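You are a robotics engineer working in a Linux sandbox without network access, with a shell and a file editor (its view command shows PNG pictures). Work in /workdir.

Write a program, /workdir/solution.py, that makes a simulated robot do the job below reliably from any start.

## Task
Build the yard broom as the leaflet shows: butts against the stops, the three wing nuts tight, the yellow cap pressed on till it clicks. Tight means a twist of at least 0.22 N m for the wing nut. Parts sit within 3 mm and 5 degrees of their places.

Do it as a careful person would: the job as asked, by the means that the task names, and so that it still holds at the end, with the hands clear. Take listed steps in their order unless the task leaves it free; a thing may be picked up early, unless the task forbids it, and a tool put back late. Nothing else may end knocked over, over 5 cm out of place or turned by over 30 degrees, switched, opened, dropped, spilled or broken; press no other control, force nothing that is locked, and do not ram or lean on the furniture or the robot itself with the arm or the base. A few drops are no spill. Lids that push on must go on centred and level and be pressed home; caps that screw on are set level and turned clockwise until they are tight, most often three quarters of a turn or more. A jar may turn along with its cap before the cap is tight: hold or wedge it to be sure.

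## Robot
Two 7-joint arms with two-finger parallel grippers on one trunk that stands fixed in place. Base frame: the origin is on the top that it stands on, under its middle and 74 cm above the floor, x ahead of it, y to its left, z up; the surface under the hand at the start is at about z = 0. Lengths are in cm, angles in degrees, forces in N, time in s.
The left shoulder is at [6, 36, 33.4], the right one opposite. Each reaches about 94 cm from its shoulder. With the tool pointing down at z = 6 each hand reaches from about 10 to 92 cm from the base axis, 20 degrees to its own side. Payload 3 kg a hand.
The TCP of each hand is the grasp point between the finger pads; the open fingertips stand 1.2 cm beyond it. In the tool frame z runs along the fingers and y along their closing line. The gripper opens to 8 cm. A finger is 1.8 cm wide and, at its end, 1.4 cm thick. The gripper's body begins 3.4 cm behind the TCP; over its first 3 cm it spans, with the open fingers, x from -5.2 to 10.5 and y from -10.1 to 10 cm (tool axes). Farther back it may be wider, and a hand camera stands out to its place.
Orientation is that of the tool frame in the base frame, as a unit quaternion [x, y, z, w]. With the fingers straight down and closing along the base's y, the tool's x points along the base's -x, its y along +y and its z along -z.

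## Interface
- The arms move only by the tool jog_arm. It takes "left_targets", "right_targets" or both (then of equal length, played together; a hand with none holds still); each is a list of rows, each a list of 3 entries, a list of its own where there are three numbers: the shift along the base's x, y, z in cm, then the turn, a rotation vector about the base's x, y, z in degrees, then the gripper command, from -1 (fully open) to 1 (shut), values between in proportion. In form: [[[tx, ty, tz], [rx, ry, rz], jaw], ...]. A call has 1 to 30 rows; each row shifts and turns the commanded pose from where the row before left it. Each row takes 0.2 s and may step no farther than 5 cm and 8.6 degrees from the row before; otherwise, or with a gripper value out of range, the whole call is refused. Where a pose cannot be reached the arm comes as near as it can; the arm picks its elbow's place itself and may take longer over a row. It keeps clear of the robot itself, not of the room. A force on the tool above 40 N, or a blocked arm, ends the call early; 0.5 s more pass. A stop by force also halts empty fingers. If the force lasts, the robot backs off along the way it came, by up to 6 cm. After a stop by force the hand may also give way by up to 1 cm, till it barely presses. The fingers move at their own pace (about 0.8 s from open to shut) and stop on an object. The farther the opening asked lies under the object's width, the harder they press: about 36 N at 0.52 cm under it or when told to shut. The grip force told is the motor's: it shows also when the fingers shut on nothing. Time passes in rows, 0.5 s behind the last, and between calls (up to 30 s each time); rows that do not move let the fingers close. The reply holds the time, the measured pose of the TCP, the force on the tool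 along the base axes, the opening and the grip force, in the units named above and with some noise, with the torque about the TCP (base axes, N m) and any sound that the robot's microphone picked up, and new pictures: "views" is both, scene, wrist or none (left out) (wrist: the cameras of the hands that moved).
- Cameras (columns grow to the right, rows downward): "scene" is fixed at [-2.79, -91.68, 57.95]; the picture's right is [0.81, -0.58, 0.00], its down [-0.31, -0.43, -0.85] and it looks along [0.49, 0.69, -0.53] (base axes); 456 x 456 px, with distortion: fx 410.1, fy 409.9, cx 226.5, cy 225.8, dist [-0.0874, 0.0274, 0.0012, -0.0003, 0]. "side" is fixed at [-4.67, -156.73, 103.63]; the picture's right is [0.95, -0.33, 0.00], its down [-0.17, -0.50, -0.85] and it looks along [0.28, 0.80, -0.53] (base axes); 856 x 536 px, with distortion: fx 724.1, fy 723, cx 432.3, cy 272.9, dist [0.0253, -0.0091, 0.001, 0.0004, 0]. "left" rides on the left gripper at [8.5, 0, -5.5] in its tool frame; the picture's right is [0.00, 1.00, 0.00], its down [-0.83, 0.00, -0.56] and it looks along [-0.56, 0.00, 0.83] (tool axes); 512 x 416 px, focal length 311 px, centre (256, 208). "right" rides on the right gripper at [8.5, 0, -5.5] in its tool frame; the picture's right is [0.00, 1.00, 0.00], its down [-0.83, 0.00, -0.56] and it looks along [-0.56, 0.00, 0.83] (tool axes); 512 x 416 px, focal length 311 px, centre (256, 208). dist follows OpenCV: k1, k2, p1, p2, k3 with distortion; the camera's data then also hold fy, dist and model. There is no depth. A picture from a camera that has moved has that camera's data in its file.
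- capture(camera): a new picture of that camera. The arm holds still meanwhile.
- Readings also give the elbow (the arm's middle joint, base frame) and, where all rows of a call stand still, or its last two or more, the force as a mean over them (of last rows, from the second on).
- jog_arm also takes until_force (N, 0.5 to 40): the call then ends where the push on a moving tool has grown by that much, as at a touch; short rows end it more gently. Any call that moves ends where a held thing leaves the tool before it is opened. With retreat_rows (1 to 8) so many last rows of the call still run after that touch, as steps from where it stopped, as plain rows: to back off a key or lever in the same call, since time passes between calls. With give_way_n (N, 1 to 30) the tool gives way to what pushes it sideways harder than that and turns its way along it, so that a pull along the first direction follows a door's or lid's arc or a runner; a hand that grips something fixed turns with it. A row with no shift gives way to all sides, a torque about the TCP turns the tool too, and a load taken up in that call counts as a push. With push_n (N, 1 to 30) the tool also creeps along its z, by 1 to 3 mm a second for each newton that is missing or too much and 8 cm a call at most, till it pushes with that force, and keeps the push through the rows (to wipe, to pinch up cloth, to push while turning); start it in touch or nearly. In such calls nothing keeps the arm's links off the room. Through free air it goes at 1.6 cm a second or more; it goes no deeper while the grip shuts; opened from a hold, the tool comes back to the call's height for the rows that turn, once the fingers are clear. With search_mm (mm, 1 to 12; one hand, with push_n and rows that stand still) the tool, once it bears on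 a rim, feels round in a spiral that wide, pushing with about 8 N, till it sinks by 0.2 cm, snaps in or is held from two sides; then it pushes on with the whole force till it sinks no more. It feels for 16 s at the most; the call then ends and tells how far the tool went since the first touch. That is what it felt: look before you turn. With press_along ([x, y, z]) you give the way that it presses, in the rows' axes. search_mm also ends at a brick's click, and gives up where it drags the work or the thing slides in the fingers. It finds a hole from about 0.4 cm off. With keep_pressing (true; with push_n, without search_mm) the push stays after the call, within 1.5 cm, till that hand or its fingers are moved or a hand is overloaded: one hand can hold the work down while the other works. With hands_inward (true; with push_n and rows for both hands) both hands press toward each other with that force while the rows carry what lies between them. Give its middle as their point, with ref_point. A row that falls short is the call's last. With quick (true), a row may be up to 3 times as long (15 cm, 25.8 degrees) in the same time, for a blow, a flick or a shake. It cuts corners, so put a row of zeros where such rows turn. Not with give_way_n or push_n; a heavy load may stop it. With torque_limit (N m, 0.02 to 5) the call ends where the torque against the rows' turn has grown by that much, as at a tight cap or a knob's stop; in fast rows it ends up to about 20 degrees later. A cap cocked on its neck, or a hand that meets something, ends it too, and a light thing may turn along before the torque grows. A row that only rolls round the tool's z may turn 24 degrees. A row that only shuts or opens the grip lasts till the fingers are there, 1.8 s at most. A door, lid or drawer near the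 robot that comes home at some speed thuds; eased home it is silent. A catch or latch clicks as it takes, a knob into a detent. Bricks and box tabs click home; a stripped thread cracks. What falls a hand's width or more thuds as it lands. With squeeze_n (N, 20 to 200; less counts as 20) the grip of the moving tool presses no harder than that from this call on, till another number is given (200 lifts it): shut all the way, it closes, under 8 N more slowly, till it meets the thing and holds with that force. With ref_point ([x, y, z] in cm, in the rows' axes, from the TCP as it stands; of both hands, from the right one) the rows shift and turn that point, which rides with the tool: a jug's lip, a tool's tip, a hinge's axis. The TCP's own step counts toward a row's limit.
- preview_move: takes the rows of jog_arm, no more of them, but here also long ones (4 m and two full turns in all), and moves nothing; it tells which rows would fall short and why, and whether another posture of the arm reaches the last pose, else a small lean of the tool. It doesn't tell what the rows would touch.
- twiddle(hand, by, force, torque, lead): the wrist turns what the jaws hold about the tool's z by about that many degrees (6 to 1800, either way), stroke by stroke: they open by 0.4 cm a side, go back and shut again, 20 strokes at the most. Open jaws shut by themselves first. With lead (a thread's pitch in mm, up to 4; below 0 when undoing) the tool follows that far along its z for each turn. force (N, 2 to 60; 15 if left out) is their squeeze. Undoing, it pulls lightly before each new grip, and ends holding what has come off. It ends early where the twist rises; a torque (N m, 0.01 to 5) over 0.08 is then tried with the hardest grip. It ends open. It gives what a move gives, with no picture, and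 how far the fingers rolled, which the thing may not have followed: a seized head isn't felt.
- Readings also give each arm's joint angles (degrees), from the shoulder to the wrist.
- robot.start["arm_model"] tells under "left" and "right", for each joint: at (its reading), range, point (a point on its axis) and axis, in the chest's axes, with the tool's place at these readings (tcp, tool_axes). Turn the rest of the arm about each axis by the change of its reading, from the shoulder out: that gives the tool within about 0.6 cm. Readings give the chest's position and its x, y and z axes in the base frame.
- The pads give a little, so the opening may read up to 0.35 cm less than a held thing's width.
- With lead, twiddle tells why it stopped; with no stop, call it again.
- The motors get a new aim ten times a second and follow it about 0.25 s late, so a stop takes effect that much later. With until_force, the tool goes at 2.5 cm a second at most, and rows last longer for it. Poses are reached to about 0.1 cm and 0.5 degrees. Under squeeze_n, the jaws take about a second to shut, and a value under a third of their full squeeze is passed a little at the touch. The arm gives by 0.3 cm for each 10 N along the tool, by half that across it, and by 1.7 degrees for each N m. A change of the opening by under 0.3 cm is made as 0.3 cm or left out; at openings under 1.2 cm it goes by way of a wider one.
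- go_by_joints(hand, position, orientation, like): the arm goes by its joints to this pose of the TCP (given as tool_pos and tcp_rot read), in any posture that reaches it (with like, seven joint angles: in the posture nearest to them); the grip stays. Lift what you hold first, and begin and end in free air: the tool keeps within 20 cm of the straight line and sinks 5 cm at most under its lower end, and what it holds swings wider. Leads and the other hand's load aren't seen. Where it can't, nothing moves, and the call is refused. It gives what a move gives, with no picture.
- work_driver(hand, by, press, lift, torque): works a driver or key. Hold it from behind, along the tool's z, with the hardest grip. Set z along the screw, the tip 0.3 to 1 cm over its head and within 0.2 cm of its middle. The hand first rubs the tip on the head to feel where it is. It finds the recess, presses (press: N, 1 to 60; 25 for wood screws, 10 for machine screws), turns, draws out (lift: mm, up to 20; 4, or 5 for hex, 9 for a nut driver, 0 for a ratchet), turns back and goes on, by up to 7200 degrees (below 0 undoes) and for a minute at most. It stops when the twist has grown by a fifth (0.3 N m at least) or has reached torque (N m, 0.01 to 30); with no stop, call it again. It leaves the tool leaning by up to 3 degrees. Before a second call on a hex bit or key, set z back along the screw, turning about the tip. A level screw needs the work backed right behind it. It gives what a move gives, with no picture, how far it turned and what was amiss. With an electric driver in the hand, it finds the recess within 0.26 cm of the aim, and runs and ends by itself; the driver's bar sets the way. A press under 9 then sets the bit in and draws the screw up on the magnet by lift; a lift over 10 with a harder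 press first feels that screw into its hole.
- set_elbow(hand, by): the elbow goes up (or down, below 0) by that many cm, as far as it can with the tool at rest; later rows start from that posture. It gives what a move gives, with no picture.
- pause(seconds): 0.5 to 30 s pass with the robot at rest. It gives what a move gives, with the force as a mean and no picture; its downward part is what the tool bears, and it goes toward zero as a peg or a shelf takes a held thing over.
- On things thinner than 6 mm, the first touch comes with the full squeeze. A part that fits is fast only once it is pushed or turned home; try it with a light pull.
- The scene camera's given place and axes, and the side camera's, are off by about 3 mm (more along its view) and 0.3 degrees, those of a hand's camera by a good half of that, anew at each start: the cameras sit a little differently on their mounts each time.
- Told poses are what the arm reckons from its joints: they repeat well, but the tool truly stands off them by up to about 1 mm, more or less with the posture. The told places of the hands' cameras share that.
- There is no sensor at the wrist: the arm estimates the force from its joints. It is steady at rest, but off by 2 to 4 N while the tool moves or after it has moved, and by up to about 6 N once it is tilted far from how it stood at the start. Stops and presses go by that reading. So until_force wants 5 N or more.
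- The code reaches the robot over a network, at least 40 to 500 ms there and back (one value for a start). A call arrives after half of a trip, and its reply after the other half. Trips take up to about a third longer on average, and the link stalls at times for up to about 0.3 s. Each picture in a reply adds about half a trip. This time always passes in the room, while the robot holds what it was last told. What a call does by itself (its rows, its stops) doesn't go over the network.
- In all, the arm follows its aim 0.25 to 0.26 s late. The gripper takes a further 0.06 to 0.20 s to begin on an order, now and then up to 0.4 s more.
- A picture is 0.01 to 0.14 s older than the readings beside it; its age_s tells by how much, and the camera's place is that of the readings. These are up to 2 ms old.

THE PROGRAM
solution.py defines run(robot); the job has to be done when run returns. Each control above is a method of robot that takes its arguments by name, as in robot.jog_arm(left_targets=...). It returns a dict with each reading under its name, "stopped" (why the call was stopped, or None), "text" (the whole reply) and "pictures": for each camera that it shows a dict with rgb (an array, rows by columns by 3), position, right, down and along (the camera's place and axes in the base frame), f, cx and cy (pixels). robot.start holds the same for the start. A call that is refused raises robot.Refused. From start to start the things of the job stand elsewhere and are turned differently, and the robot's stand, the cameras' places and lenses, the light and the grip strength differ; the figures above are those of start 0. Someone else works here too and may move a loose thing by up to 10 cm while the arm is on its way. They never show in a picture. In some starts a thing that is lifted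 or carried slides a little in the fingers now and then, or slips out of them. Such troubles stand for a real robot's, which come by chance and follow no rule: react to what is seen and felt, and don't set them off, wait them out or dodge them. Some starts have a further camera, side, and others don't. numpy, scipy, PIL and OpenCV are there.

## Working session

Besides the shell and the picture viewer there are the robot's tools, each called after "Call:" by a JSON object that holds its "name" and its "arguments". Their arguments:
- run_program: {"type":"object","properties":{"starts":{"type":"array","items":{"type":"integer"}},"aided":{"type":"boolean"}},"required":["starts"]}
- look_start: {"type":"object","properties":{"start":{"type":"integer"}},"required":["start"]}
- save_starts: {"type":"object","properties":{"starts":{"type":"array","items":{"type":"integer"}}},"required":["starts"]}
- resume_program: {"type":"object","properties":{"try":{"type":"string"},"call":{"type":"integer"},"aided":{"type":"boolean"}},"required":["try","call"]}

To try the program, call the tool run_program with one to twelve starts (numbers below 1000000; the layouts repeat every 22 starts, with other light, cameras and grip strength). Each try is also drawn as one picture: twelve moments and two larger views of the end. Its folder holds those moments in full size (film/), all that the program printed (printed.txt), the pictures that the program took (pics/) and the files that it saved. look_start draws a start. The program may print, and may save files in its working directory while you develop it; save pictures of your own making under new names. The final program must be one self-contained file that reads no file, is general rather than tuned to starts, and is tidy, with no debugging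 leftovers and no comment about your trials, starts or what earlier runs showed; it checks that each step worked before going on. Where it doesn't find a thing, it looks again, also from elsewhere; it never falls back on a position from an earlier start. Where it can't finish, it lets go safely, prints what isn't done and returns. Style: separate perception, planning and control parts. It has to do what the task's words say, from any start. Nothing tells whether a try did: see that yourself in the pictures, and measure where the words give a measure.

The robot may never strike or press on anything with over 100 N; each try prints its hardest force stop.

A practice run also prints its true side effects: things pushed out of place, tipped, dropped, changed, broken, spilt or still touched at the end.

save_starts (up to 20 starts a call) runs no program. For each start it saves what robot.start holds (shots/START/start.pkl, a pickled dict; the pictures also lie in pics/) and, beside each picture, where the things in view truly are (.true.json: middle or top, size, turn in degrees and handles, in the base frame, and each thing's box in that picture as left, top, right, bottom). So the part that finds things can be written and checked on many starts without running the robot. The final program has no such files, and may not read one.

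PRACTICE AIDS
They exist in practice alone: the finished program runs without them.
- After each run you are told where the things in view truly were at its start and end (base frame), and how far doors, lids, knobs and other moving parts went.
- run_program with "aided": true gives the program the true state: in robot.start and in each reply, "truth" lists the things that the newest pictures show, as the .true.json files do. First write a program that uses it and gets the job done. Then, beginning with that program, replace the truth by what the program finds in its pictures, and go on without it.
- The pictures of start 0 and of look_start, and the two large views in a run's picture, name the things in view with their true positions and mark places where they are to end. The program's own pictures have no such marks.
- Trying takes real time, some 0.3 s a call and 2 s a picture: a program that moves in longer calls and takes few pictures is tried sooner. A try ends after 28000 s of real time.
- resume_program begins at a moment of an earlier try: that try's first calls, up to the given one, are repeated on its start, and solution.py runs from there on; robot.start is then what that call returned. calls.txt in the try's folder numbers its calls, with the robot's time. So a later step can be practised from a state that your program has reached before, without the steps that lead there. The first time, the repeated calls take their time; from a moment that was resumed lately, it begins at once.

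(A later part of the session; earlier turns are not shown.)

```bash
cd /workdir && ls && wc -l src/*.py dev/*.py && cat build.py
```

```text
build.py
dev
montage.py
pics
runs
shots
solution.py
src
start0
t1.py
tmp
truths.py
    83 src/p00_head.py
   184 src/p10_shapes.py
   236 src/p20_view.py
   242 src/p30_find.py
   421 src/p40_plan.py
    75 dev/ba.py
    38 dev/ba2.py
    23 dev/ba3.py
    38 dev/ba4.py
    35 dev/ba5.py
    27 dev/ba_shell.py
    42 dev/explib.py
    21 dev/mosaic.py
  1166 dev/prog.py
    10 dev/t.py
    32 dev/tl.py
    37 dev/vis.py
  2710 total
import glob,sys
parts=sorted(glob.glob('/workdir/src/p*.py'))
code=''.join(open(p).read() for p in parts)
open('/workdir/dev/prog.py','w').write(code)
if len(sys.argv)>1:
    extra='' if sys.argv[1]=='final' else open('/workdir/dev/hooks.py').read()+''.join(open(f'/workdir/dev/{a}').read() for a in sys.argv[1:] if a!='dbg')
    open('/workdir/solution.py','w').write(code+extra)
```

```bash
cd /workdir && cat src/p00_head.py src/p10_shapes.py
```

```text
"""Build the yard broom of the leaflet with two arms and their hand cameras.

Lengths are in cm, angles in degrees, forces in N. The file has five parts: the
shapes of the things, perception, planning, control, and the steps of the job.
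"""
import functools
import itertools
from collections import namedtuple

import cv2
import numpy as np
from scipy import ndimage
from scipy.spatial.transform import Rotation

EX, EY, EZ = np.eye(3)


class Trouble(Exception):
    """A step did not work out; the message tells what was seen or felt."""


def unit(v):
    v = np.asarray(v, float)
    return v / np.maximum(np.linalg.norm(v, axis=-1, keepdims=True), 1e-12)


def wrap(angle, period=360.0):
    return (angle + period / 2) % period - period / 2


def heading(v):
    return float(np.degrees(np.arctan2(v[1], v[0])))


def level(yaw):
    """The level unit vector with this heading."""
    return np.array([np.cos(np.radians(yaw)), np.sin(np.radians(yaw)), 0.0])


def turn(vector):
    """Rotation matrix of a rotation vector in degrees."""
    return cv2.Rodrigues(np.radians(np.asarray(vector, float)))[0]


def turn_vector(matrix):
    return np.degrees(Rotation.from_matrix(matrix).as_rotvec())


class Pose:
    """A rigid motion: rotation matrix R, then shift p."""

    def __init__(self, p=(0, 0, 0), R=None):
        self.p = np.array(p, float)
        self.R = np.eye(3) if R is None else np.array(R, float)

    @staticmethod
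    def flat(x, y, z, yaw):
        return Pose((x, y, z), turn(yaw * EZ))

    @property
    def yaw(self):
        return heading(self.R[:, 0])

    def __call__(self, points):
        return np.asarray(points, float) @ self.R.T + self.p

    def __matmul__(self, other):
        return Pose(self(other.p), self.R @ other.R)

    def inv(self):
        return Pose(-self.R.T @ self.p, self.R.T)

    def shifted(self, shift):
        return Pose(self.p + shift, self.R)

    def varied(self, change):
        """The pose after a shift change[:3] and a turn change[3:], both in its own axes."""
        return self @ Pose(change[:3], turn(change[3:6]))


def tool_pose(p, yaw=0.0, pitch=0.0, roll=0.0):
    """Fingers down, the camera looking along yaw; pitch > 0 points the fingers that way too."""
    return Pose(p, turn(yaw * EZ) @ turn(-pitch * EY) @ turn(roll * EX) @ np.diag([-1.0, 1.0, -1.0]))


# ======================================================================================
# Shapes of the things. Each is a function of the eye's place, in the thing's own axes,
# and lists the edges that show from there. The named cue is stronger on an edge's left.
# ======================================================================================

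Edge = namedtuple("Edge", "points tangents cue")

# Shell and cover: origin on the underside, x toward the handle.
OUTLINE = np.array([(-7.4, -12), (0.95, -12), (7.4, -2.33), (7.4, 2.33), (0.95, 12), (-7.4, 12)])
STUDS = np.array([(-3.915, 10.61, 0), (-3.915, -10.61, 0), (4.195, 0, 0)])
SHELL_FLOOR, STUD_TOP, STUD_RADIUS, HOLE_RADIUS = 0.6, 4.8, 0.3, 0.35
FAN_CENTRE, FAN_STEP, STOP_RADIUS, STOP_THICK, STOP_TOP = 52.9, 2.37, 53.28, 0.53, 2.19
COVER_THICK, KNOB_X, KNOB_WIDTH, KNOB_TOP = 0.6, -3.75, 1.6, 2.2
# Clamp bar: origin on its top face, y along it. The tray's origin is its middle, x toward the bar.
BAR_HALF, BAR_THICK, BAR_ON_TRAY = (1.3, 11.8), 0.3, (2.94, 0.0, 2.3)
TRAY_HALF, TRAY_TOP = (4.8, 13.5), 0.8
WASHERS_ON_TRAY = [(-2.7, y, 1.9) for y in (1.5, 6.5, 11.5)]
WASHER_RADIUS, WASHER_THICK = 1.0, 0.2
# Bundle, handle, grip and cap: x along the axis, from the butt, the thick end or the mouth.
BUNDLE_LENGTH, BUTT_RADIUS, TIP_RADIUS, TIE, TIE_RADIUS = 35.0, 0.9, 1.5, (9.5, 11.3), 1.1
HANDLE_LENGTH, HANDLE_STEP, HANDLE_RADIUS, SPIGOT_RADIUS, HANDLE_HOLE = 33.0, 20.0, 1.2, 1.0, 3.1
GRIP_LENGTH, GRIP_RADIUS = 11.0, 1.47
CAP_BODY, CAP_LENGTH, CAP_RADIUS, CAP_DEPTH = 2.3, 4.3, 1.4, 2.0
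# Wing nut: origin on its underside, z along the thread, the wings along x.
BOSS_RADIUS, BOSS_HEIGHT, WING_HALF = 0.7, 0.9, 0.13
WING = np.array([(0.7, 0.3), (1.12, 0.5), (1.7, 1.3), (1.65, 1.7), (1.45, 1.9), (1.2, 1.88), (0.87, 1.74),
                 (0.56, 0.9)])
# The leaflet's board: origin at the middle of its foot, x away from the reader.
LEAFLET_HALF, LEAFLET_LEAN = 21.0, 58.0


def line(a, b, count, cue, margin=0.07):
    a, b = np.array(a, float), np.array(b, float)
    share = np.linspace(margin, 1 - margin, count)[:, None]
    return Edge(a + share * (b - a), np.tile(unit(b - a), (count, 1)), cue)


def arc(centre, radius, count, cue, start=0.0, end=360.0, e1=EX, e2=EY):
    angle = np.radians(start + (np.arange(count) + 0.5) / count * (end - start))[:, None]
    spoke = np.cos(angle) * e1 + np.sin(angle) * e2
    tangent = np.sign(end - start) * (np.cos(angle) * e2 - np.sin(angle) * e1)
    return Edge(np.asarray(centre) + radius * spoke, tangent, cue)


def polygon(corners, z, spacing, cue):
    """The sides of a level polygon whose corners run anticlockwise."""
    return [line((*a, z), (*b, z), max(3, int(np.linalg.norm(b - a) / spacing)), cue)
            for a, b in zip(corners, np.roll(corners, -1, axis=0))]


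def rectangle(half_x, half_y, centre=(0, 0)):
    return np.array([(-1, -1), (1, -1), (1, 1), (-1, 1)]) * (half_x, half_y) + centre


def eye_axes(a, axis, eye):
    """Across the axis: the direction to the eye, the one at right angles, and the distance."""
    toward = eye - a - axis * ((eye - a) @ axis)
    return unit(toward), np.cross(axis, unit(toward)), np.linalg.norm(toward)


def flanks(a, b, radius_a, radius_b, eye, count, cue):
    """The two outlines of a round rod from a to b."""
    a, b = np.array(a, float), np.array(b, float)
    near, side, distance = eye_axes(a, unit(b - a), eye)
    lean = min(radius_a / max(distance, 1e-6), 0.95)
    right, left = (lean * near + sign * np.sqrt(1 - lean ** 2) * side for sign in (1, -1))
    return [line(a + radius_a * right, b + radius_b * right, count, cue),
            line(b + radius_b * left, a + radius_a * left, count, cue)]


def rod_end(centre, outward, radius, eye, count, cue, spread=60.0):
    """The part of a rod's end that stands against the background."""
    centre = np.array(centre, float)
    near, side, _ = eye_axes(centre, outward, eye)
    if (eye - centre) @ outward > 0:
        return arc(centre, radius, count, cue, -spread, spread, -near, -side)
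    return arc(centre, radius, count, cue, spread, -spread, near, side)


def stud_edges(eye, foot):
    edges = []
    for stud in STUDS:
        edges += flanks(stud + foot * EZ, stud + (STUD_TOP - 0.1) * EZ, STUD_RADIUS, STUD_RADIUS,
                        eye, 5, "any")
        edges.append(arc(stud + STUD_TOP * EZ, 0.2, 8, "any"))
    return edges


def shell_shape(eye):
    edges = polygon(OUTLINE, SHELL_FLOOR, 0.6, "blue")
    for radius in (STOP_RADIUS, STOP_RADIUS - STOP_THICK):
        edges.append(arc((FAN_CENTRE, 0, STOP_TOP), radius, 24, "any", 171, 189))
    for y in (-1.67, -1.29, 1.29, 1.67):
        edges.append(line((1.25, y, 1.88), (7.17, y, 1.88), 8, "any"))
    return edges + stud_edges(eye, 3.0)


def cover_shape(eye):
    holes = [arc(stud + COVER_THICK * EZ, HOLE_RADIUS, 12, "dark") for stud in STUDS]
    return polygon(OUTLINE, COVER_THICK, 0.6, "blue") + holes


def bar_shape(eye):
    holes = [arc((0, stud[1], 0), HOLE_RADIUS, 16, "any") for stud in STUDS[:2]]
    return polygon(rectangle(*BAR_HALF), 0.0, 0.35, "any") + holes


def tray_shape(eye):
    """The three sides that the bar does not hide, and the bar."""
    sides = polygon(rectangle(*TRAY_HALF), TRAY_TOP, 0.4, "warm")
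    return sides[:1] + sides[2:] + polygon(rectangle(*BAR_HALF, BAR_ON_TRAY[:2]), BAR_ON_TRAY[2], 0.8, "any")


def washer_shape(eye):
    return [arc((0, 0, 0), WASHER_RADIUS, 36, "any"), arc((0, 0, 0), 0.33, 16, "any")]


def bundle_shape(eye):
    start, end = TIE[0] * EX, TIE[1] * EX
    return (flanks((0, 0, 0), start, BUTT_RADIUS, BUTT_RADIUS, eye, 16, "warm")
            + flanks(end, BUNDLE_LENGTH * EX, BUTT_RADIUS, TIP_RADIUS - 0.05, eye, 30, "warm")
            + flanks(start, end, TIE_RADIUS, TIE_RADIUS, eye, 4, "green")
            + [rod_end((0, 0, 0), -EX, BUTT_RADIUS, eye, 10, "warm"),
               rod_end(start, -EX, 1.0, eye, 6, "green", 45), rod_end(end, EX, 1.0, eye, 6, "green", 45)])


def handle_shape(eye):
    step, end = HANDLE_STEP * EX, HANDLE_LENGTH * EX
    return (flanks((0, 0, 0), step, HANDLE_RADIUS, HANDLE_RADIUS, eye, 36, "warm")
            + flanks(step, end, SPIGOT_RADIUS, SPIGOT_RADIUS, eye, 24, "warm")
            + [rod_end((0, 0, 0), -EX, HANDLE_RADIUS, eye, 8, "warm"),
               rod_end(end, EX, SPIGOT_RADIUS, eye, 8, "warm"),
               arc((HANDLE_HOLE, 0, HANDLE_RADIUS - 0.02), HOLE_RADIUS, 20, "dark")])


def grip_shape(eye):
    end = GRIP_LENGTH * EX
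    return (flanks((0, 0, 0), end, GRIP_RADIUS, GRIP_RADIUS, eye, 24, "dark")
            + [rod_end((0, 0, 0), -EX, GRIP_RADIUS, eye, 12, "dark", 70),
               rod_end(end, EX, GRIP_RADIUS, eye, 12, "dark", 70)])


def cap_shape(eye):
    end = CAP_BODY * EX
    shoulder = rod_end(end, EX, CAP_RADIUS, eye, 12, "yellow", 85)
    beside_loop = np.r_[0:4, 8:12]
    return (flanks((0, 0, 0), end, CAP_RADIUS, CAP_RADIUS, eye, 10, "yellow")
            + [rod_end((0, 0, 0), -EX, CAP_RADIUS, eye, 16, "yellow", 75),
               Edge(shoulder.points[beside_loop], shoulder.tangents[beside_loop], "yellow")])


def nut_shape(eye):
    top = BOSS_HEIGHT * EZ
    edges = flanks((0, 0, 0), top, BOSS_RADIUS, BOSS_RADIUS, eye, 4, "any")
    edges.append(rod_end((0, 0, 0), -EZ, BOSS_RADIUS, eye, 8, "any"))
    if unit(eye)[2] > 0.4:
        edges += [arc(top, BOSS_RADIUS, 20, "any"), arc(top, 0.36, 12, "any")]
    else:
        edges.append(rod_end(top, EZ, BOSS_RADIUS, eye, 6, "any", 45))
    for side in (1, -1):
        for (xa, za), (xb, zb) in zip(WING, WING[1:]):
            count = max(1, int(np.hypot(xb - xa, zb - za) / 0.16))
            rim_shows = unit(eye) @ unit((side * (zb - za), 0, xa - xb)) > 0.45
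            for y in (WING_HALF, -WING_HALF) if rim_shows else (np.copysign(WING_HALF, eye[1]),):
                edges.append(line((side * xa, y, za), (side * xb, y, zb), count, "any", 0.5 / count))
    return edges


def leaflet_shape(eye):
    foot, up = LEAFLET_HALF * EY, 12.0 * (turn(-LEAFLET_LEAN * EY) @ EX)
    return [line(foot, -foot, 40, "light"), line(-foot, up - foot, 14, "light"),
            line(up + foot, foot, 14, "light")]


def pads_shape(opening):
    """The black finger pads as the hand's own camera sees them, in the tool's axes."""
    sides = [((0.85, 0.1, 0.942), (0.85, 0.8, 0.942), 8), ((0.896, 0.94, 0.8), (0.896, 0.94, -0.45), 14),
             ((0.55, 0.842, -0.56), (-0.65, 0.842, -0.56), 10),
             ((-0.85, 0.75, -0.592), (-0.85, 0.15, -0.592), 8), ((-0.85, 0.006, -0.5), (-0.85, 0.006, -0.05), 6)]
    out, mirror = opening / 2 * EY, np.array([1, -1, 1])
    return ([line(b + out, a + out, count, "dark") for a, b, count in sides]
            + [line((a + out) * mirror, (b + out) * mirror, count, "dark") for a, b, count in sides])
```

```bash
cd /workdir && cat src/p20_view.py
```

```text
# ======================================================================================
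# Perception
# ======================================================================================

CAMERA_MOUNT = Pose((8.5, 0, -5.5), turn(-34.2 * EY) @ turn(90 * EZ))

Fit = namedtuple("Fit", "pose share seen")


class Camera:
    """What is known of one hand camera: how it sits off its told place, and its colour cast."""

    def __init__(self):
        self.offset = Pose()
        self.gains = np.ones(3, np.float32)


class View:
    """One picture of a hand camera, with the poses of the camera and of its tool."""

    def __init__(self, picture, camera, opening):
        u, _, vt = np.linalg.svd(np.column_stack([picture[k] for k in ("right", "down", "along")]))
        told = Pose(picture["position"], u @ vt)
        self.tool = told @ CAMERA_MOUNT.inv()
        self.eye = told @ camera.offset
        self.rgb = np.asarray(picture["rgb"], np.float32) * camera.gains
        self.focal = picture["f"]
        self.centre = np.array([picture["cx"], picture["cy"]]) - 0.5
        self.opening = opening
        self.clear = np.ones(self.rgb.shape[:2], np.uint8)
        self._cues = {}
        self._hide_fingers()

    def _hide_fingers(self):
        rings = [(1.0, 0.95, -0.06, 1.5), (-0.65, 1.0, -0.06, 1.6), (-0.65, 1.0, 0.7, 1.6), (-4.0, 1.3, 0.2, 3.0)]
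        for side in (1, -1):
            for pair in (rings[:2], rings[2:]):
                self.hide(self.tool([(sx * half, side * (self.opening / 2 + y), z)
                                     for z, half, *ys in pair for y in ys for sx in (1, -1)]))

    def outline(self, corners):
        """The pixels that the convex body with these corners covers."""
        hull = cv2.convexHull(np.clip(self.project(corners) * 8, -30000, 30000).astype(np.int32))
        return cv2.fillConvexPoly(np.zeros_like(self.clear), hull, 1, shift=3)

    def hide(self, corners):
        """Leave out of account whatever lies behind the body with these corners."""
        self.clear &= 1 - cv2.dilate(self.outline(corners), np.ones((5, 5)))

    def project(self, points):
        local = (np.asarray(points, float) - self.eye.p) @ self.eye.R
        return local[..., :2] / np.maximum(local[..., 2:], 0.05) * self.focal + self.centre

    def on_level(self, pixels, z):
        """Where the rays of these pixels meet the height z."""
        flat = (np.asarray(pixels, float) - self.centre) / self.focal
        rays = np.concatenate([flat, np.ones_like(flat[..., :1])], -1) @ self.eye.R.T
        return self.eye.p + rays * (z - self.eye.p[2]) / np.minimum(rays[..., 2:], -1e-3)

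    def sample(self, image, pixels, mode=cv2.INTER_LINEAR):
        shape = pixels.shape[:-1]
        flat = np.clip(pixels, -1e4, 1e4).astype(np.float32).reshape(-1, 2)
        grid = np.concatenate([flat, np.zeros((-len(flat) % 1024, 2), np.float32)]).reshape(-1, 1024, 2)
        values = cv2.remap(image, grid, None, mode, borderMode=cv2.BORDER_REPLICATE)
        return values.reshape(-1, *image.shape[2:])[:len(flat)].reshape(*shape, *image.shape[2:])

    def shows(self, pixels, border=3):
        far = np.array(self.clear.shape[::-1]) - 1 - border
        inside = np.all((pixels >= border) & (pixels <= far), axis=-1)
        return inside & (self.sample(self.clear, pixels, cv2.INTER_NEAREST) > 0)

    def cue(self, name):
        """The picture as one number a pixel (three for "any") that marks a kind of surface."""
        if name not in self._cues:
            red, green, blue = np.moveaxis(self.rgb, -1, 0)
            self._cues[name] = np.ascontiguousarray({
                "any": lambda: self.rgb * 0.58,
                "light": lambda: self.rgb.mean(-1),
                "dark": lambda: -self.rgb.mean(-1),
                "blue": lambda: blue - red,
                "warm": lambda: 90 * np.log((red + 20) / (blue + 20)),
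                "green": lambda: 1.5 * green - red - 0.5 * blue,
                "yellow": lambda: (red + green) / 2 - blue,
            }[name](), np.float32)
        return self._cues[name]

    def mask(self, colour):
        """The pixels that have the colour of a kind of thing."""
        if "mask " + colour not in self._cues:
            red, green, blue = np.moveaxis(np.log(cv2.GaussianBlur(self.rgb, (0, 0), 0.8) + 6), -1, 0)
            self._cues["mask " + colour] = (self.clear & {
                "blue": lambda: blue - red > 0.5,
                "green": lambda: (green - red > 0.15) & (green - blue > 0.3),
                "yellow": lambda: (green - blue > 0.72) & (red - green < 0.33) & (red - green > -0.1),
                "warm": lambda: (red - blue > 0.17) & (red - green > 0.02),
                "brown": lambda: (red - blue > 0.42) & (red - green > 0.23),
                "plain": lambda: red - blue < 0.17,
                "pale": lambda: (np.abs(red - blue) < 0.17) & (green > np.median(green) + 0.2),
                "black": lambda: (np.abs(red - blue) < 0.5) & (green < np.percentile(green, 70) - 0.75),
            }[colour]()).astype(np.uint8)
        return self._cues["mask " + colour]


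def gather(edges):
    """One array each for the points, the tangents and the cues of a list of edges."""
    return (np.vstack([e.points for e in edges]), np.vstack([e.tangents for e in edges]),
            np.concatenate([[e.cue] * len(e.points) for e in edges]))


def image_normals(view, points, tangents):
    """The pixels of edge points, and the unit normals there that point to the cue's side."""
    pixels = view.project(points)
    along = unit(view.project(points + 0.01 * tangents) - pixels)
    return pixels, along[..., ::-1] * (1, -1)


def edge_offsets(view, pixels, normals, cue, reach):
    """How far along its normal each point's edge lies in the picture, and how strong it is."""
    steps = np.arange(-reach - 2.0, reach + 2.01, 0.5)
    spots = (pixels[:, None, None] + steps[:, None, None] * normals[:, None, None]
             + np.array([-1.0, 0, 1])[:, None] * (normals[:, ::-1] * (1, -1))[:, None, None])
    profile = view.sample(view.cue(cue), spots, cv2.INTER_CUBIC).mean(2)
    slope = 2 * ndimage.gaussian_filter1d(profile, 1.5, axis=1, order=1)
    if slope.ndim == 3:
        slope = np.linalg.norm(slope, axis=-1)
    before, here, after = slope[:, :-2], slope[:, 1:-1], slope[:, 2:]
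    peaks = np.where((here >= before) & (here > after), here, 0) * np.exp(-0.7 * (steps[1:-1] / reach) ** 2)
    row, best = np.arange(len(pixels)), np.argmax(peaks, 1)
    before, here, after = before[row, best], here[row, best], after[row, best]
    fine = 0.25 * (before - after) / np.minimum(before - 2 * here + after, -1e-6)
    return steps[best + 1] + np.clip(fine, -0.5, 0.5), np.where(peaks[row, best] > 0, here, 0)


def match_edges(shape, pose, view, reach):
    """Per edge point that shows: its offset, its strength, and the offset's gain per change of pose."""
    points, tangents, cues = gather(shape(pose.inv()(view.eye.p)))
    pixels, normals = image_normals(view, pose(points), tangents @ pose.R.T)
    keep = view.shows(pixels)
    points, cues, pixels, normals = points[keep], cues[keep], pixels[keep], normals[keep]
    offsets, strengths = np.zeros((2, len(points)))
    for cue in set(cues):
        mine = cues == cue
        offsets[mine], strengths[mine] = edge_offsets(view, pixels[mine], normals[mine], cue, reach)
    local = (pose(points) - view.eye.p) @ view.eye.R
    slant = -np.sum(normals * local[:, :2], 1) / local[:, 2]
    per_shift = (np.column_stack([normals, slant]) * view.focal / local[:, 2:]) @ view.eye.R.T @ pose.R
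    return offsets, strengths, np.hstack([per_shift, np.radians(np.cross(points, per_shift))])


def fit_pose(shape, guess, views, slack, reaches=(8, 5, 3, 2, 1.5), axes=None):
    """Move a shape from a guessed pose till its edges lie on those of the pictures.

    slack tells how far it may stray along and about the x, y and z of axes (its own, if
    none are given). The fit also tells how many edge points show and what share was met.
    """
    axes = guess if axes is None else axes
    held = axes.inv() @ guess
    lever = np.cross(np.eye(3), held.p).T * np.pi / 180
    basis = np.block([[held.R.T, held.R.T @ lever], [np.zeros((3, 3)), held.R.T]]) * np.asarray(slack, float)
    state, pose = np.zeros(6), guess
    for reach in reaches:
        offsets, strengths, gains = map(np.concatenate, zip(*(match_edges(shape, pose, v, reach) for v in views)))
        if len(offsets) < 8:
            return Fit(pose, 0.0, len(offsets))
        trust, gains, step = np.clip((strengths - 1.5) / 4, 0, 1), gains @ basis, np.zeros(6)
        for scale in reach * np.array([1.0, 0.6, 0.4, 0.3, 0.25, 0.25]):
            weights = trust / (1 + ((offsets - gains @ step) / scale) ** 2) ** 2
            step = np.linalg.solve(gains.T * weights @ gains + np.eye(6), gains.T @ (weights * offsets) - state)
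        state += step
        pose = axes.varied(state * slack) @ held
    met = (np.abs(offsets - gains @ step) < 1.0) & (strengths > 2.5)
    return Fit(pose, float(met.mean()), len(offsets))


def edge_scores(shape, pose, view, shifts, blur):
    """How well a shape's edges are met (0 to 1) for each of many small shifts of one pose."""
    points, tangents, cues = gather(shape(pose.inv()(view.eye.p)))
    pixels, normals = image_normals(view, pose(points), tangents @ pose.R.T)
    pixels = view.project(pose(points) + np.asarray(shifts)[:, None])
    votes = np.zeros(pixels.shape[:2])
    for cue in set(cues):
        mine = cues == cue
        slopes = view.sample(gradient(view, "light" if cue == "any" else cue, blur), pixels[:, mine])
        across = np.sum(slopes * normals[mine], -1) / np.sqrt(np.sum(slopes ** 2, -1) + (5.0 / blur) ** 2)
        votes[:, mine] = 1.5 * across ** 2 - 0.5 if cue == "any" else across * np.abs(across)
    shown = view.shows(pixels)
    return (votes * shown).sum(1) / np.maximum(shown.sum(1), 0.6 * len(points))


def gradient(view, cue, blur):
    key = f"slope {cue} {blur}"
    if key not in view._cues:
        smooth = cv2.GaussianBlur(view.cue(cue), (0, 0), blur)
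        view._cues[key] = np.dstack([cv2.Scharr(smooth, -1, 1, 0), cv2.Scharr(smooth, -1, 0, 1)]) / 32
    return view._cues[key]


def level_shifts(span, step):
    ticks = np.arange(-int(span / step), int(span / step) + 1) * step
    return np.array([(x, y, 0) for x in ticks for y in ticks])


def search_pose(shape, poses, views, shifts, blur=1.5, keep=1):
    """The best few of all these poses under all these shifts."""
    found = []
    for pose in poses:
        scores = sum(edge_scores(shape, pose, view, shifts, blur) for view in views)
        found.append((scores.max(), pose.shifted(shifts[np.argmax(scores)])))
    return [pose for _, pose in sorted(found, key=lambda item: -item[0])[:keep]]


def best_fit(shape, guesses, views, slack, **options):
    return max((fit_pose(shape, guess, views, slack, **options) for guess in guesses), key=lambda fit: fit.share)


def calibrate(camera, pictures, opening):
    """Take a camera's colour cast from the grey table, and its place from the finger pads."""
    camera.offset, camera.gains = Pose(), np.ones(3, np.float32)
    views = [View(picture, camera, opening) for picture in pictures]
    pixels = np.vstack([view.rgb[view.clear > 0][::7] for view in views]) + 1
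    tint = np.median(pixels / pixels.mean(1, keepdims=True), axis=0)
    camera.gains = (1 / tint).astype(np.float32)
    for view in views:
        view.eye = Pose()
        view.clear[:] = 1
    pads = lambda eye: pads_shape(opening)
    shifts, fits = level_shifts(0.64, 0.04), []
    for depth in (-0.5, -0.25, 0.0, 0.25, 0.5):
        tool, = search_pose(pads, [CAMERA_MOUNT.inv().shifted(depth * EZ)], views, shifts, 2.5)
        fits.append(fit_pose(pads, tool, views, (0.3, 0.3, 0.3, 0, 0, 0.2), (6, 4, 3, 2, 1.5, 1.5), Pose(tool.p)))
    best = max(fits, key=lambda fit: fit.share)
    if best.share > 0.5:
        camera.offset = CAMERA_MOUNT.inv() @ best.pose.inv()
    return best.share
```

```bash
cd /workdir && cat src/p30_find.py
```

```text
TABLE = np.array([(-6.0, -85.0), (84.0, 100.0)])
ON_TABLE = (1.0, 1.0, 0.02, 0.0, 0.0, 4.0)
FINE = (4, 3, 2, 1.5)
BUNDLE_REST = Pose(BUTT_RADIUS * EZ, turn(-1.0 * EY))


class TopView:
    """Pictures laid together as if seen from straight above, true at the height z."""

    def __init__(self, views, z, step=0.4):
        corners = np.vstack([view.on_level([(0, 0), (511, 0), (0, 415), (511, 415)], 0.0) for view in views])
        low, high = np.clip([corners[:, :2].min(0), corners[:, :2].max(0)], *TABLE)
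        xs, ys = (np.arange(a, b + 2 * step, step) for a, b in zip(low, high))
        self.views, self.step = views, step
        self.points = np.stack(np.meshgrid(xs, ys, [z]), -1)[:, :, 0]
        self.pixels = [view.project(self.points) for view in views]
        self.shown = np.array([view.shows(pixels) for view, pixels in zip(views, self.pixels)])

    def mean(self, image_of):
        """Per cell, the mean over the views that show it; zero where none does."""
        values = [view.sample(np.float32(image_of(view)), pixels) for view, pixels in zip(self.views, self.pixels)]
        return np.float32((values * self.shown).sum(0) / np.maximum(self.shown.sum(0), 1))

    def evidence(self, colour):
        return self.mean(lambda view: 2.0 * view.mask(colour) - 1)

    def peaks(self, scores, least, apart, most=16):
        """The cells with the highest scores, best first, none closer to another than apart."""
        scores, found = scores.copy(), []
        while scores.max() > least and len(found) < most:
            cell = np.unravel_index(np.argmax(scores), scores.shape)
            found.append(cell)
            scores[np.linalg.norm(self.points - self.points[cell], axis=-1) < apart] = -1
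        return found

    def matches(self, stencil, yaws, least, apart):
        """Poses where a stencil fits. It lists (colour, polygon of that colour, polygon of its surround)."""
        size = int(max(np.linalg.norm(outer, axis=1).max() for _, _, outer in stencil) / self.step) + 1
        maps = [self.evidence(colour) for colour, _, _ in stencil]
        best, best_yaw = np.full((2, *maps[0].shape), -1.0)
        for yaw in yaws:
            scores, to_cells = 0, turn(yaw * EZ)[:2, :2].T / self.step
            for evidence, (_, *polygons) in zip(maps, stencil):
                inner, outer = (cv2.fillPoly(np.zeros((2 * size + 1, 2 * size + 1), np.float32),
                                             [np.int32(16 * (corners @ to_cells + size))], 1.0, shift=4)
                                for corners in polygons)
                ring = outer * (1 - inner)
                kernel = (inner / inner.sum() - ring / ring.sum()) / (2 * len(stencil))
                scores = scores + cv2.filter2D(evidence, -1, kernel, borderType=cv2.BORDER_CONSTANT)
            best_yaw[scores > best] = yaw
            best = np.maximum(best, scores)
        return [Pose(self.points[cell], turn(best_yaw[cell] * EZ)) for cell in self.peaks(best, least, apart)]


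def good(fits, share):
    """The poses of the fits that meet this share of their edges, best first."""
    return [fit.pose for fit in sorted(fits, key=lambda fit: -fit.share) if fit.share > share]


def half_turned(pose, length=0.0):
    """The pose end for end, of a thing that reaches this far along its x."""
    return pose @ Pose.flat(length, 0, 0, 180)


def standing(point, yaw=0.0):
    """The pose of a grip or cap that stands on its mouth."""
    return Pose(point, turn(yaw * EZ) @ turn(-90 * EY))


def lying_nut(middle, yaw, roll=0.0):
    """The pose of a nut on its side, with its thread along yaw."""
    return Pose(middle, turn(yaw * EZ) @ turn(90 * EY) @ turn((90 + roll) * EZ)) @ Pose(-0.95 * EZ)


def share_of(colour, points, views):
    """The share of these points that the views show in this colour."""
    votes = np.concatenate([view.sample(view.mask(colour), view.project(points))[view.shows(view.project(points))]
                            for view in views])
    return float(votes.mean()) if len(votes) else 0.0


def has_ribs(pose, views):
    """Tell a shell from a cover by how much the picture varies where the ribs are."""
    spots = pose([(x, side * y, 1.2) for x in np.arange(-6.6, -1, 0.4) for y in np.arange(6.6, 9, 0.1)
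                  for side in (1, -1)])
    slopes = [0.0]
    for view in views:
        pixels = view.project(spots)
        slope = np.linalg.norm(view.sample(gradient(view, "light", 1.0), pixels), axis=-1)
        slopes.extend((slope / (view.sample(view.cue("light"), pixels) + 1))[view.shows(pixels)])
    return np.median(slopes) > 0.021


def find_plates(views, ribbed):
    stencil = [("blue", OUTLINE * 0.97, OUTLINE * (1.3, 1.2))]
    fits = [fit_pose(shell_shape if ribbed else cover_shape, guess.shifted(-SHELL_FLOOR * EZ), views, ON_TABLE)
            for guess in TopView(views, SHELL_FLOOR).matches(stencil, range(0, 360, 6), 0.5, 14)]
    return [pose for pose in good(fits, 0.3) if has_ribs(pose, views) == ribbed]


def find_shells(views):
    return find_plates(views, True)


def find_covers(views):
    return find_plates(views, False)


def find_trays(views):
    """The tray shows as the strip of light wood beside the bar."""
    stencil = [("warm", rectangle(3.0, 13.3), rectangle(4.8, 15.0))]
    fits = [best_fit(tray_shape, [pose @ Pose((1.6, 0, -TRAY_TOP)) for pose in (strip, half_turned(strip))],
                     views, ON_TABLE)
            for strip in TopView(views, TRAY_TOP).matches(stencil, range(0, 180, 4), 0.45, 10)[:5]]
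    wood = np.array([(x, y, TRAY_TOP) for x in (-4.3, -0.5, 0.5) for y in range(-12, 13)])
    return [pose for pose in good(fits, 0.4)
            if share_of("warm", pose(wood), views) - share_of("brown", pose(wood), views) > 0.45][:1]


def find_bars(views):
    """The bar shows as a strip that lacks the colour of the tray, or is lighter than the table."""
    fits = []
    for colour, z in (("plain", BAR_ON_TRAY[2]), ("pale", BAR_THICK)):
        stencil = [(colour, rectangle(1.1, 11.6), rectangle(2.6, 13.0))]
        fits += [fit_pose(bar_shape, guess, views, (1, 1, 0.3, 0, 0, 4))
                 for guess in TopView(views, z).matches(stencil, range(0, 180, 3), 0.35, 8)[:4]]
    return good(fits, 0.65)[:1]


def find_bundles(views):
    tie = np.mean(TIE)
    body = np.array([(0, -0.8), (11, -0.8), (35, -1.3), (35, 1.3), (11, 0.8), (0, 0.8)]) - (tie, 0)
    stencil = [("green", rectangle(0.7, 0.8), rectangle(2.0, 1.0)),
               ("warm", body, rectangle(19.0, 2.0, (BUNDLE_LENGTH / 2 - tie, 0)))]
    rest = Pose((-tie, 0, -1.4)) @ BUNDLE_REST
    return good([fit_pose(bundle_shape, guess @ rest, views, (1.0, 0.5, 0.02, 0, 0, 2.0))
                 for guess in TopView(views, 1.4).matches(stencil, range(0, 360, 3), 0.5, 2.0)], 0.35)


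def find_handles(views):
    stencil = [("brown", rectangle(16.3, 0.9), rectangle(18.0, 2.6))]
    guesses = [guess @ Pose(-HANDLE_LENGTH / 2 * EX)
               for guess in TopView(views, HANDLE_RADIUS).matches(stencil, range(0, 180, 3), 0.4, 6)[:4]]
    return good([best_fit(handle_shape, (guess, half_turned(guess, HANDLE_LENGTH)), views, ON_TABLE)
                 for guess in guesses], 0.52)[:1]


def find_grips(views):
    """A standing grip is dark at every height over one spot; a lying one is a dark strip."""
    layers = [TopView(views, z) for z in (GRIP_RADIUS, 4.0, 6.5, 9.5)]
    top, dark = layers[0], sum(layer.evidence("black") for layer in layers) / len(layers)
    fits = [fit_pose(grip_shape, standing(top.points[cell] * (1, 1, 0)), views, (0.02, 1, 1, 0, 0, 0))
            for cell in top.peaks(cv2.blur(dark, (5, 5)) - cv2.blur(dark, (17, 17)), 0.4, 3.0, 10)]
    stencil = [("black", rectangle(5.3, 1.2), rectangle(7.0, 3.0))]
    fits += [fit_pose(grip_shape, guess @ Pose(-GRIP_LENGTH / 2 * EX), views, ON_TABLE)
             for guess in top.matches(stencil, range(0, 180, 6), 0.5, 6)[:6]]
    core = [(x, y, z) for x in range(1, 11) for y, z in ((0, 0), (0.8, 0), (-0.8, 0), (0, 0.8), (0, -0.8))]
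    return [pose for pose in good(fits, 0.55) if share_of("black", pose(core), views) > 0.8][:1]


def cap_overlap(pose, views):
    """How well a cap's body is filled with yellow, less the yellow that even its loop leaves out."""
    body = np.vstack([arc(x * EX, CAP_RADIUS, 16, "", e1=EY, e2=EZ).points for x in (0, CAP_BODY)])
    loop = np.vstack([arc(3.3 * EX, 1.0, 12, "", e2=across).points for across in (EY, EZ)])
    scores = []
    for view in views:
        if view.shows(view.project(pose(body))).all():
            inside, allowed, near = (view.outline(pose(points)) for points in (body, loop, body * 3 - (2.3, 0, 0)))
            yellow = view.mask("yellow")
            scores.append(((yellow & inside).sum() - (yellow & near & ~(inside | allowed)).sum()) / inside.sum())
    return np.mean(scores) if scores else 0.0


def find_caps(views):
    top, fits = TopView(views, CAP_RADIUS, 0.25), []
    for cell in top.peaks(cv2.blur(top.evidence("yellow"), (9, 9)), 0.3, 5.0, 4):
        middle = top.points[cell]
        tries = [fit_pose(cap_shape, standing(middle * (1, 1, 0)), views, (0.02, 0.5, 0.5, 0, 0, 0))]
        tries += [fit_pose(cap_shape, Pose(middle, turn(yaw * EZ)) @ Pose(-1.4 * EX), views, (0.5, 0.5, 0.02, 0, 0, 15))
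                  for yaw in range(0, 360, 30)]
        fits.append(max(tries, key=lambda fit: fit.share + 3 * cap_overlap(fit.pose, views)))
    return good(fits, 0.5)[:1]


def specks(view):
    """How much a picture varies both ways, round each pixel that has no colour."""
    shade = cv2.GaussianBlur(np.log(view.cue("light") + 15), (0, 0), 1.0)
    across, down = cv2.Scharr(shade, -1, 1, 0) / 32, cv2.Scharr(shade, -1, 0, 1) / 32
    coloured = view.mask("blue") | view.mask("green") | view.mask("yellow")
    grey = cv2.erode(view.clear & ~coloured, np.ones((5, 5))) * cv2.dilate(view.mask("plain"), np.ones((3, 3)))
    spread = 0.8 * view.focal / view.eye.p[2]
    a, b, c = (cv2.GaussianBlur(product * grey, (0, 0), spread) for product in (across ** 2, across * down, down ** 2))
    return np.sqrt(np.maximum((a + c) / 2 - np.hypot((a - c) / 2, b), 0) * spread / 6)


def find_specks(views, vacant):
    """Spots where small metal parts may lie, the likeliest first; vacant tells which points count."""
    top = TopView(views, 1.0, 0.3)
    scores = top.mean(specks)
    likely = scores > 0.012
    scores[likely] *= vacant(top.points[likely])
    scores *= scores >= cv2.dilate(scores, np.ones((7, 7)))
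    return [top.points[cell] for cell in top.peaks(scores, 0.012, 2.5, 10)]


def fit_nut(spot, floor, views):
    """The best fit of a nut that stands or lies near this spot, on a floor of this height."""
    upright = [Pose.flat(*spot[:2], floor, yaw) for yaw in range(0, 180, 15)]
    lying = [lying_nut((*spot[:2], floor + BOSS_RADIUS), yaw, roll) for yaw in range(0, 360, 15) for roll in (-16, 0, 16)]
    return max((best_fit(nut_shape, search_pose(nut_shape, poses, views, level_shifts(1.3, 0.1), keep=3), views,
                         slack, reaches=FINE)
                for poses, slack in ((upright, (0.2, 0.2, 0.02, 0, 0, 6)), (lying, (0.2, 0.05, 0.2, 2, 6, 8)))),
               key=lambda fit: fit.share)


def find_leaflets(views):
    """The leaflet stands beyond the parts: first the line of its foot, then its place along that."""
    top = TopView(views, 0.0)
    feet = top.matches([("pale", rectangle(1.0, 15.0, (1.0, 0)), rectangle(2.0, 15.0))], range(-20, 21, 2), 0.25, 12)
    fits = []
    for foot in [foot for foot in feet if foot.p[0] > 45][:3]:
        foot = fit_pose(leaflet_shape, foot, views, (1, 0, 0, 0, 0, 3)).pose
        foot, = search_pose(leaflet_shape, [foot], views, np.outer(np.arange(-25, 25, 0.2), foot.R[:, 1]), 2.0)
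        fits.append(fit_pose(leaflet_shape, foot, views, ON_TABLE))
    return good(fits, 0.35)[:1]


def find_wall(views, beyond):
    """The y at which the table ends on the left: where the pictures grow lighter all along x."""
    top = TopView(views, 0.0)
    rise = top.mean(lambda view: np.roll(view.cue("light"), -4, 1) / (np.roll(view.cue("light"), 4, 1) + 1) - 1)
    xs, ys = top.points[0, :, 0], top.points[:, 0, 1]
    rise = np.abs(np.median(rise[:, (xs > 25) & (xs < 75)], axis=1)) * (ys > beyond)
    return ys[np.argmax(rise)] - 1.5 if rise.max() > 0.08 else beyond + 6.0


def find_stands(views):
    """The middles of broad brown bases, whose sticks stand high."""
    top = TopView(views, 2.0)
    return [top.points[cell] for cell in top.peaks(cv2.blur(top.evidence("brown"), (15, 15)), 0.2, 6.0)]
```

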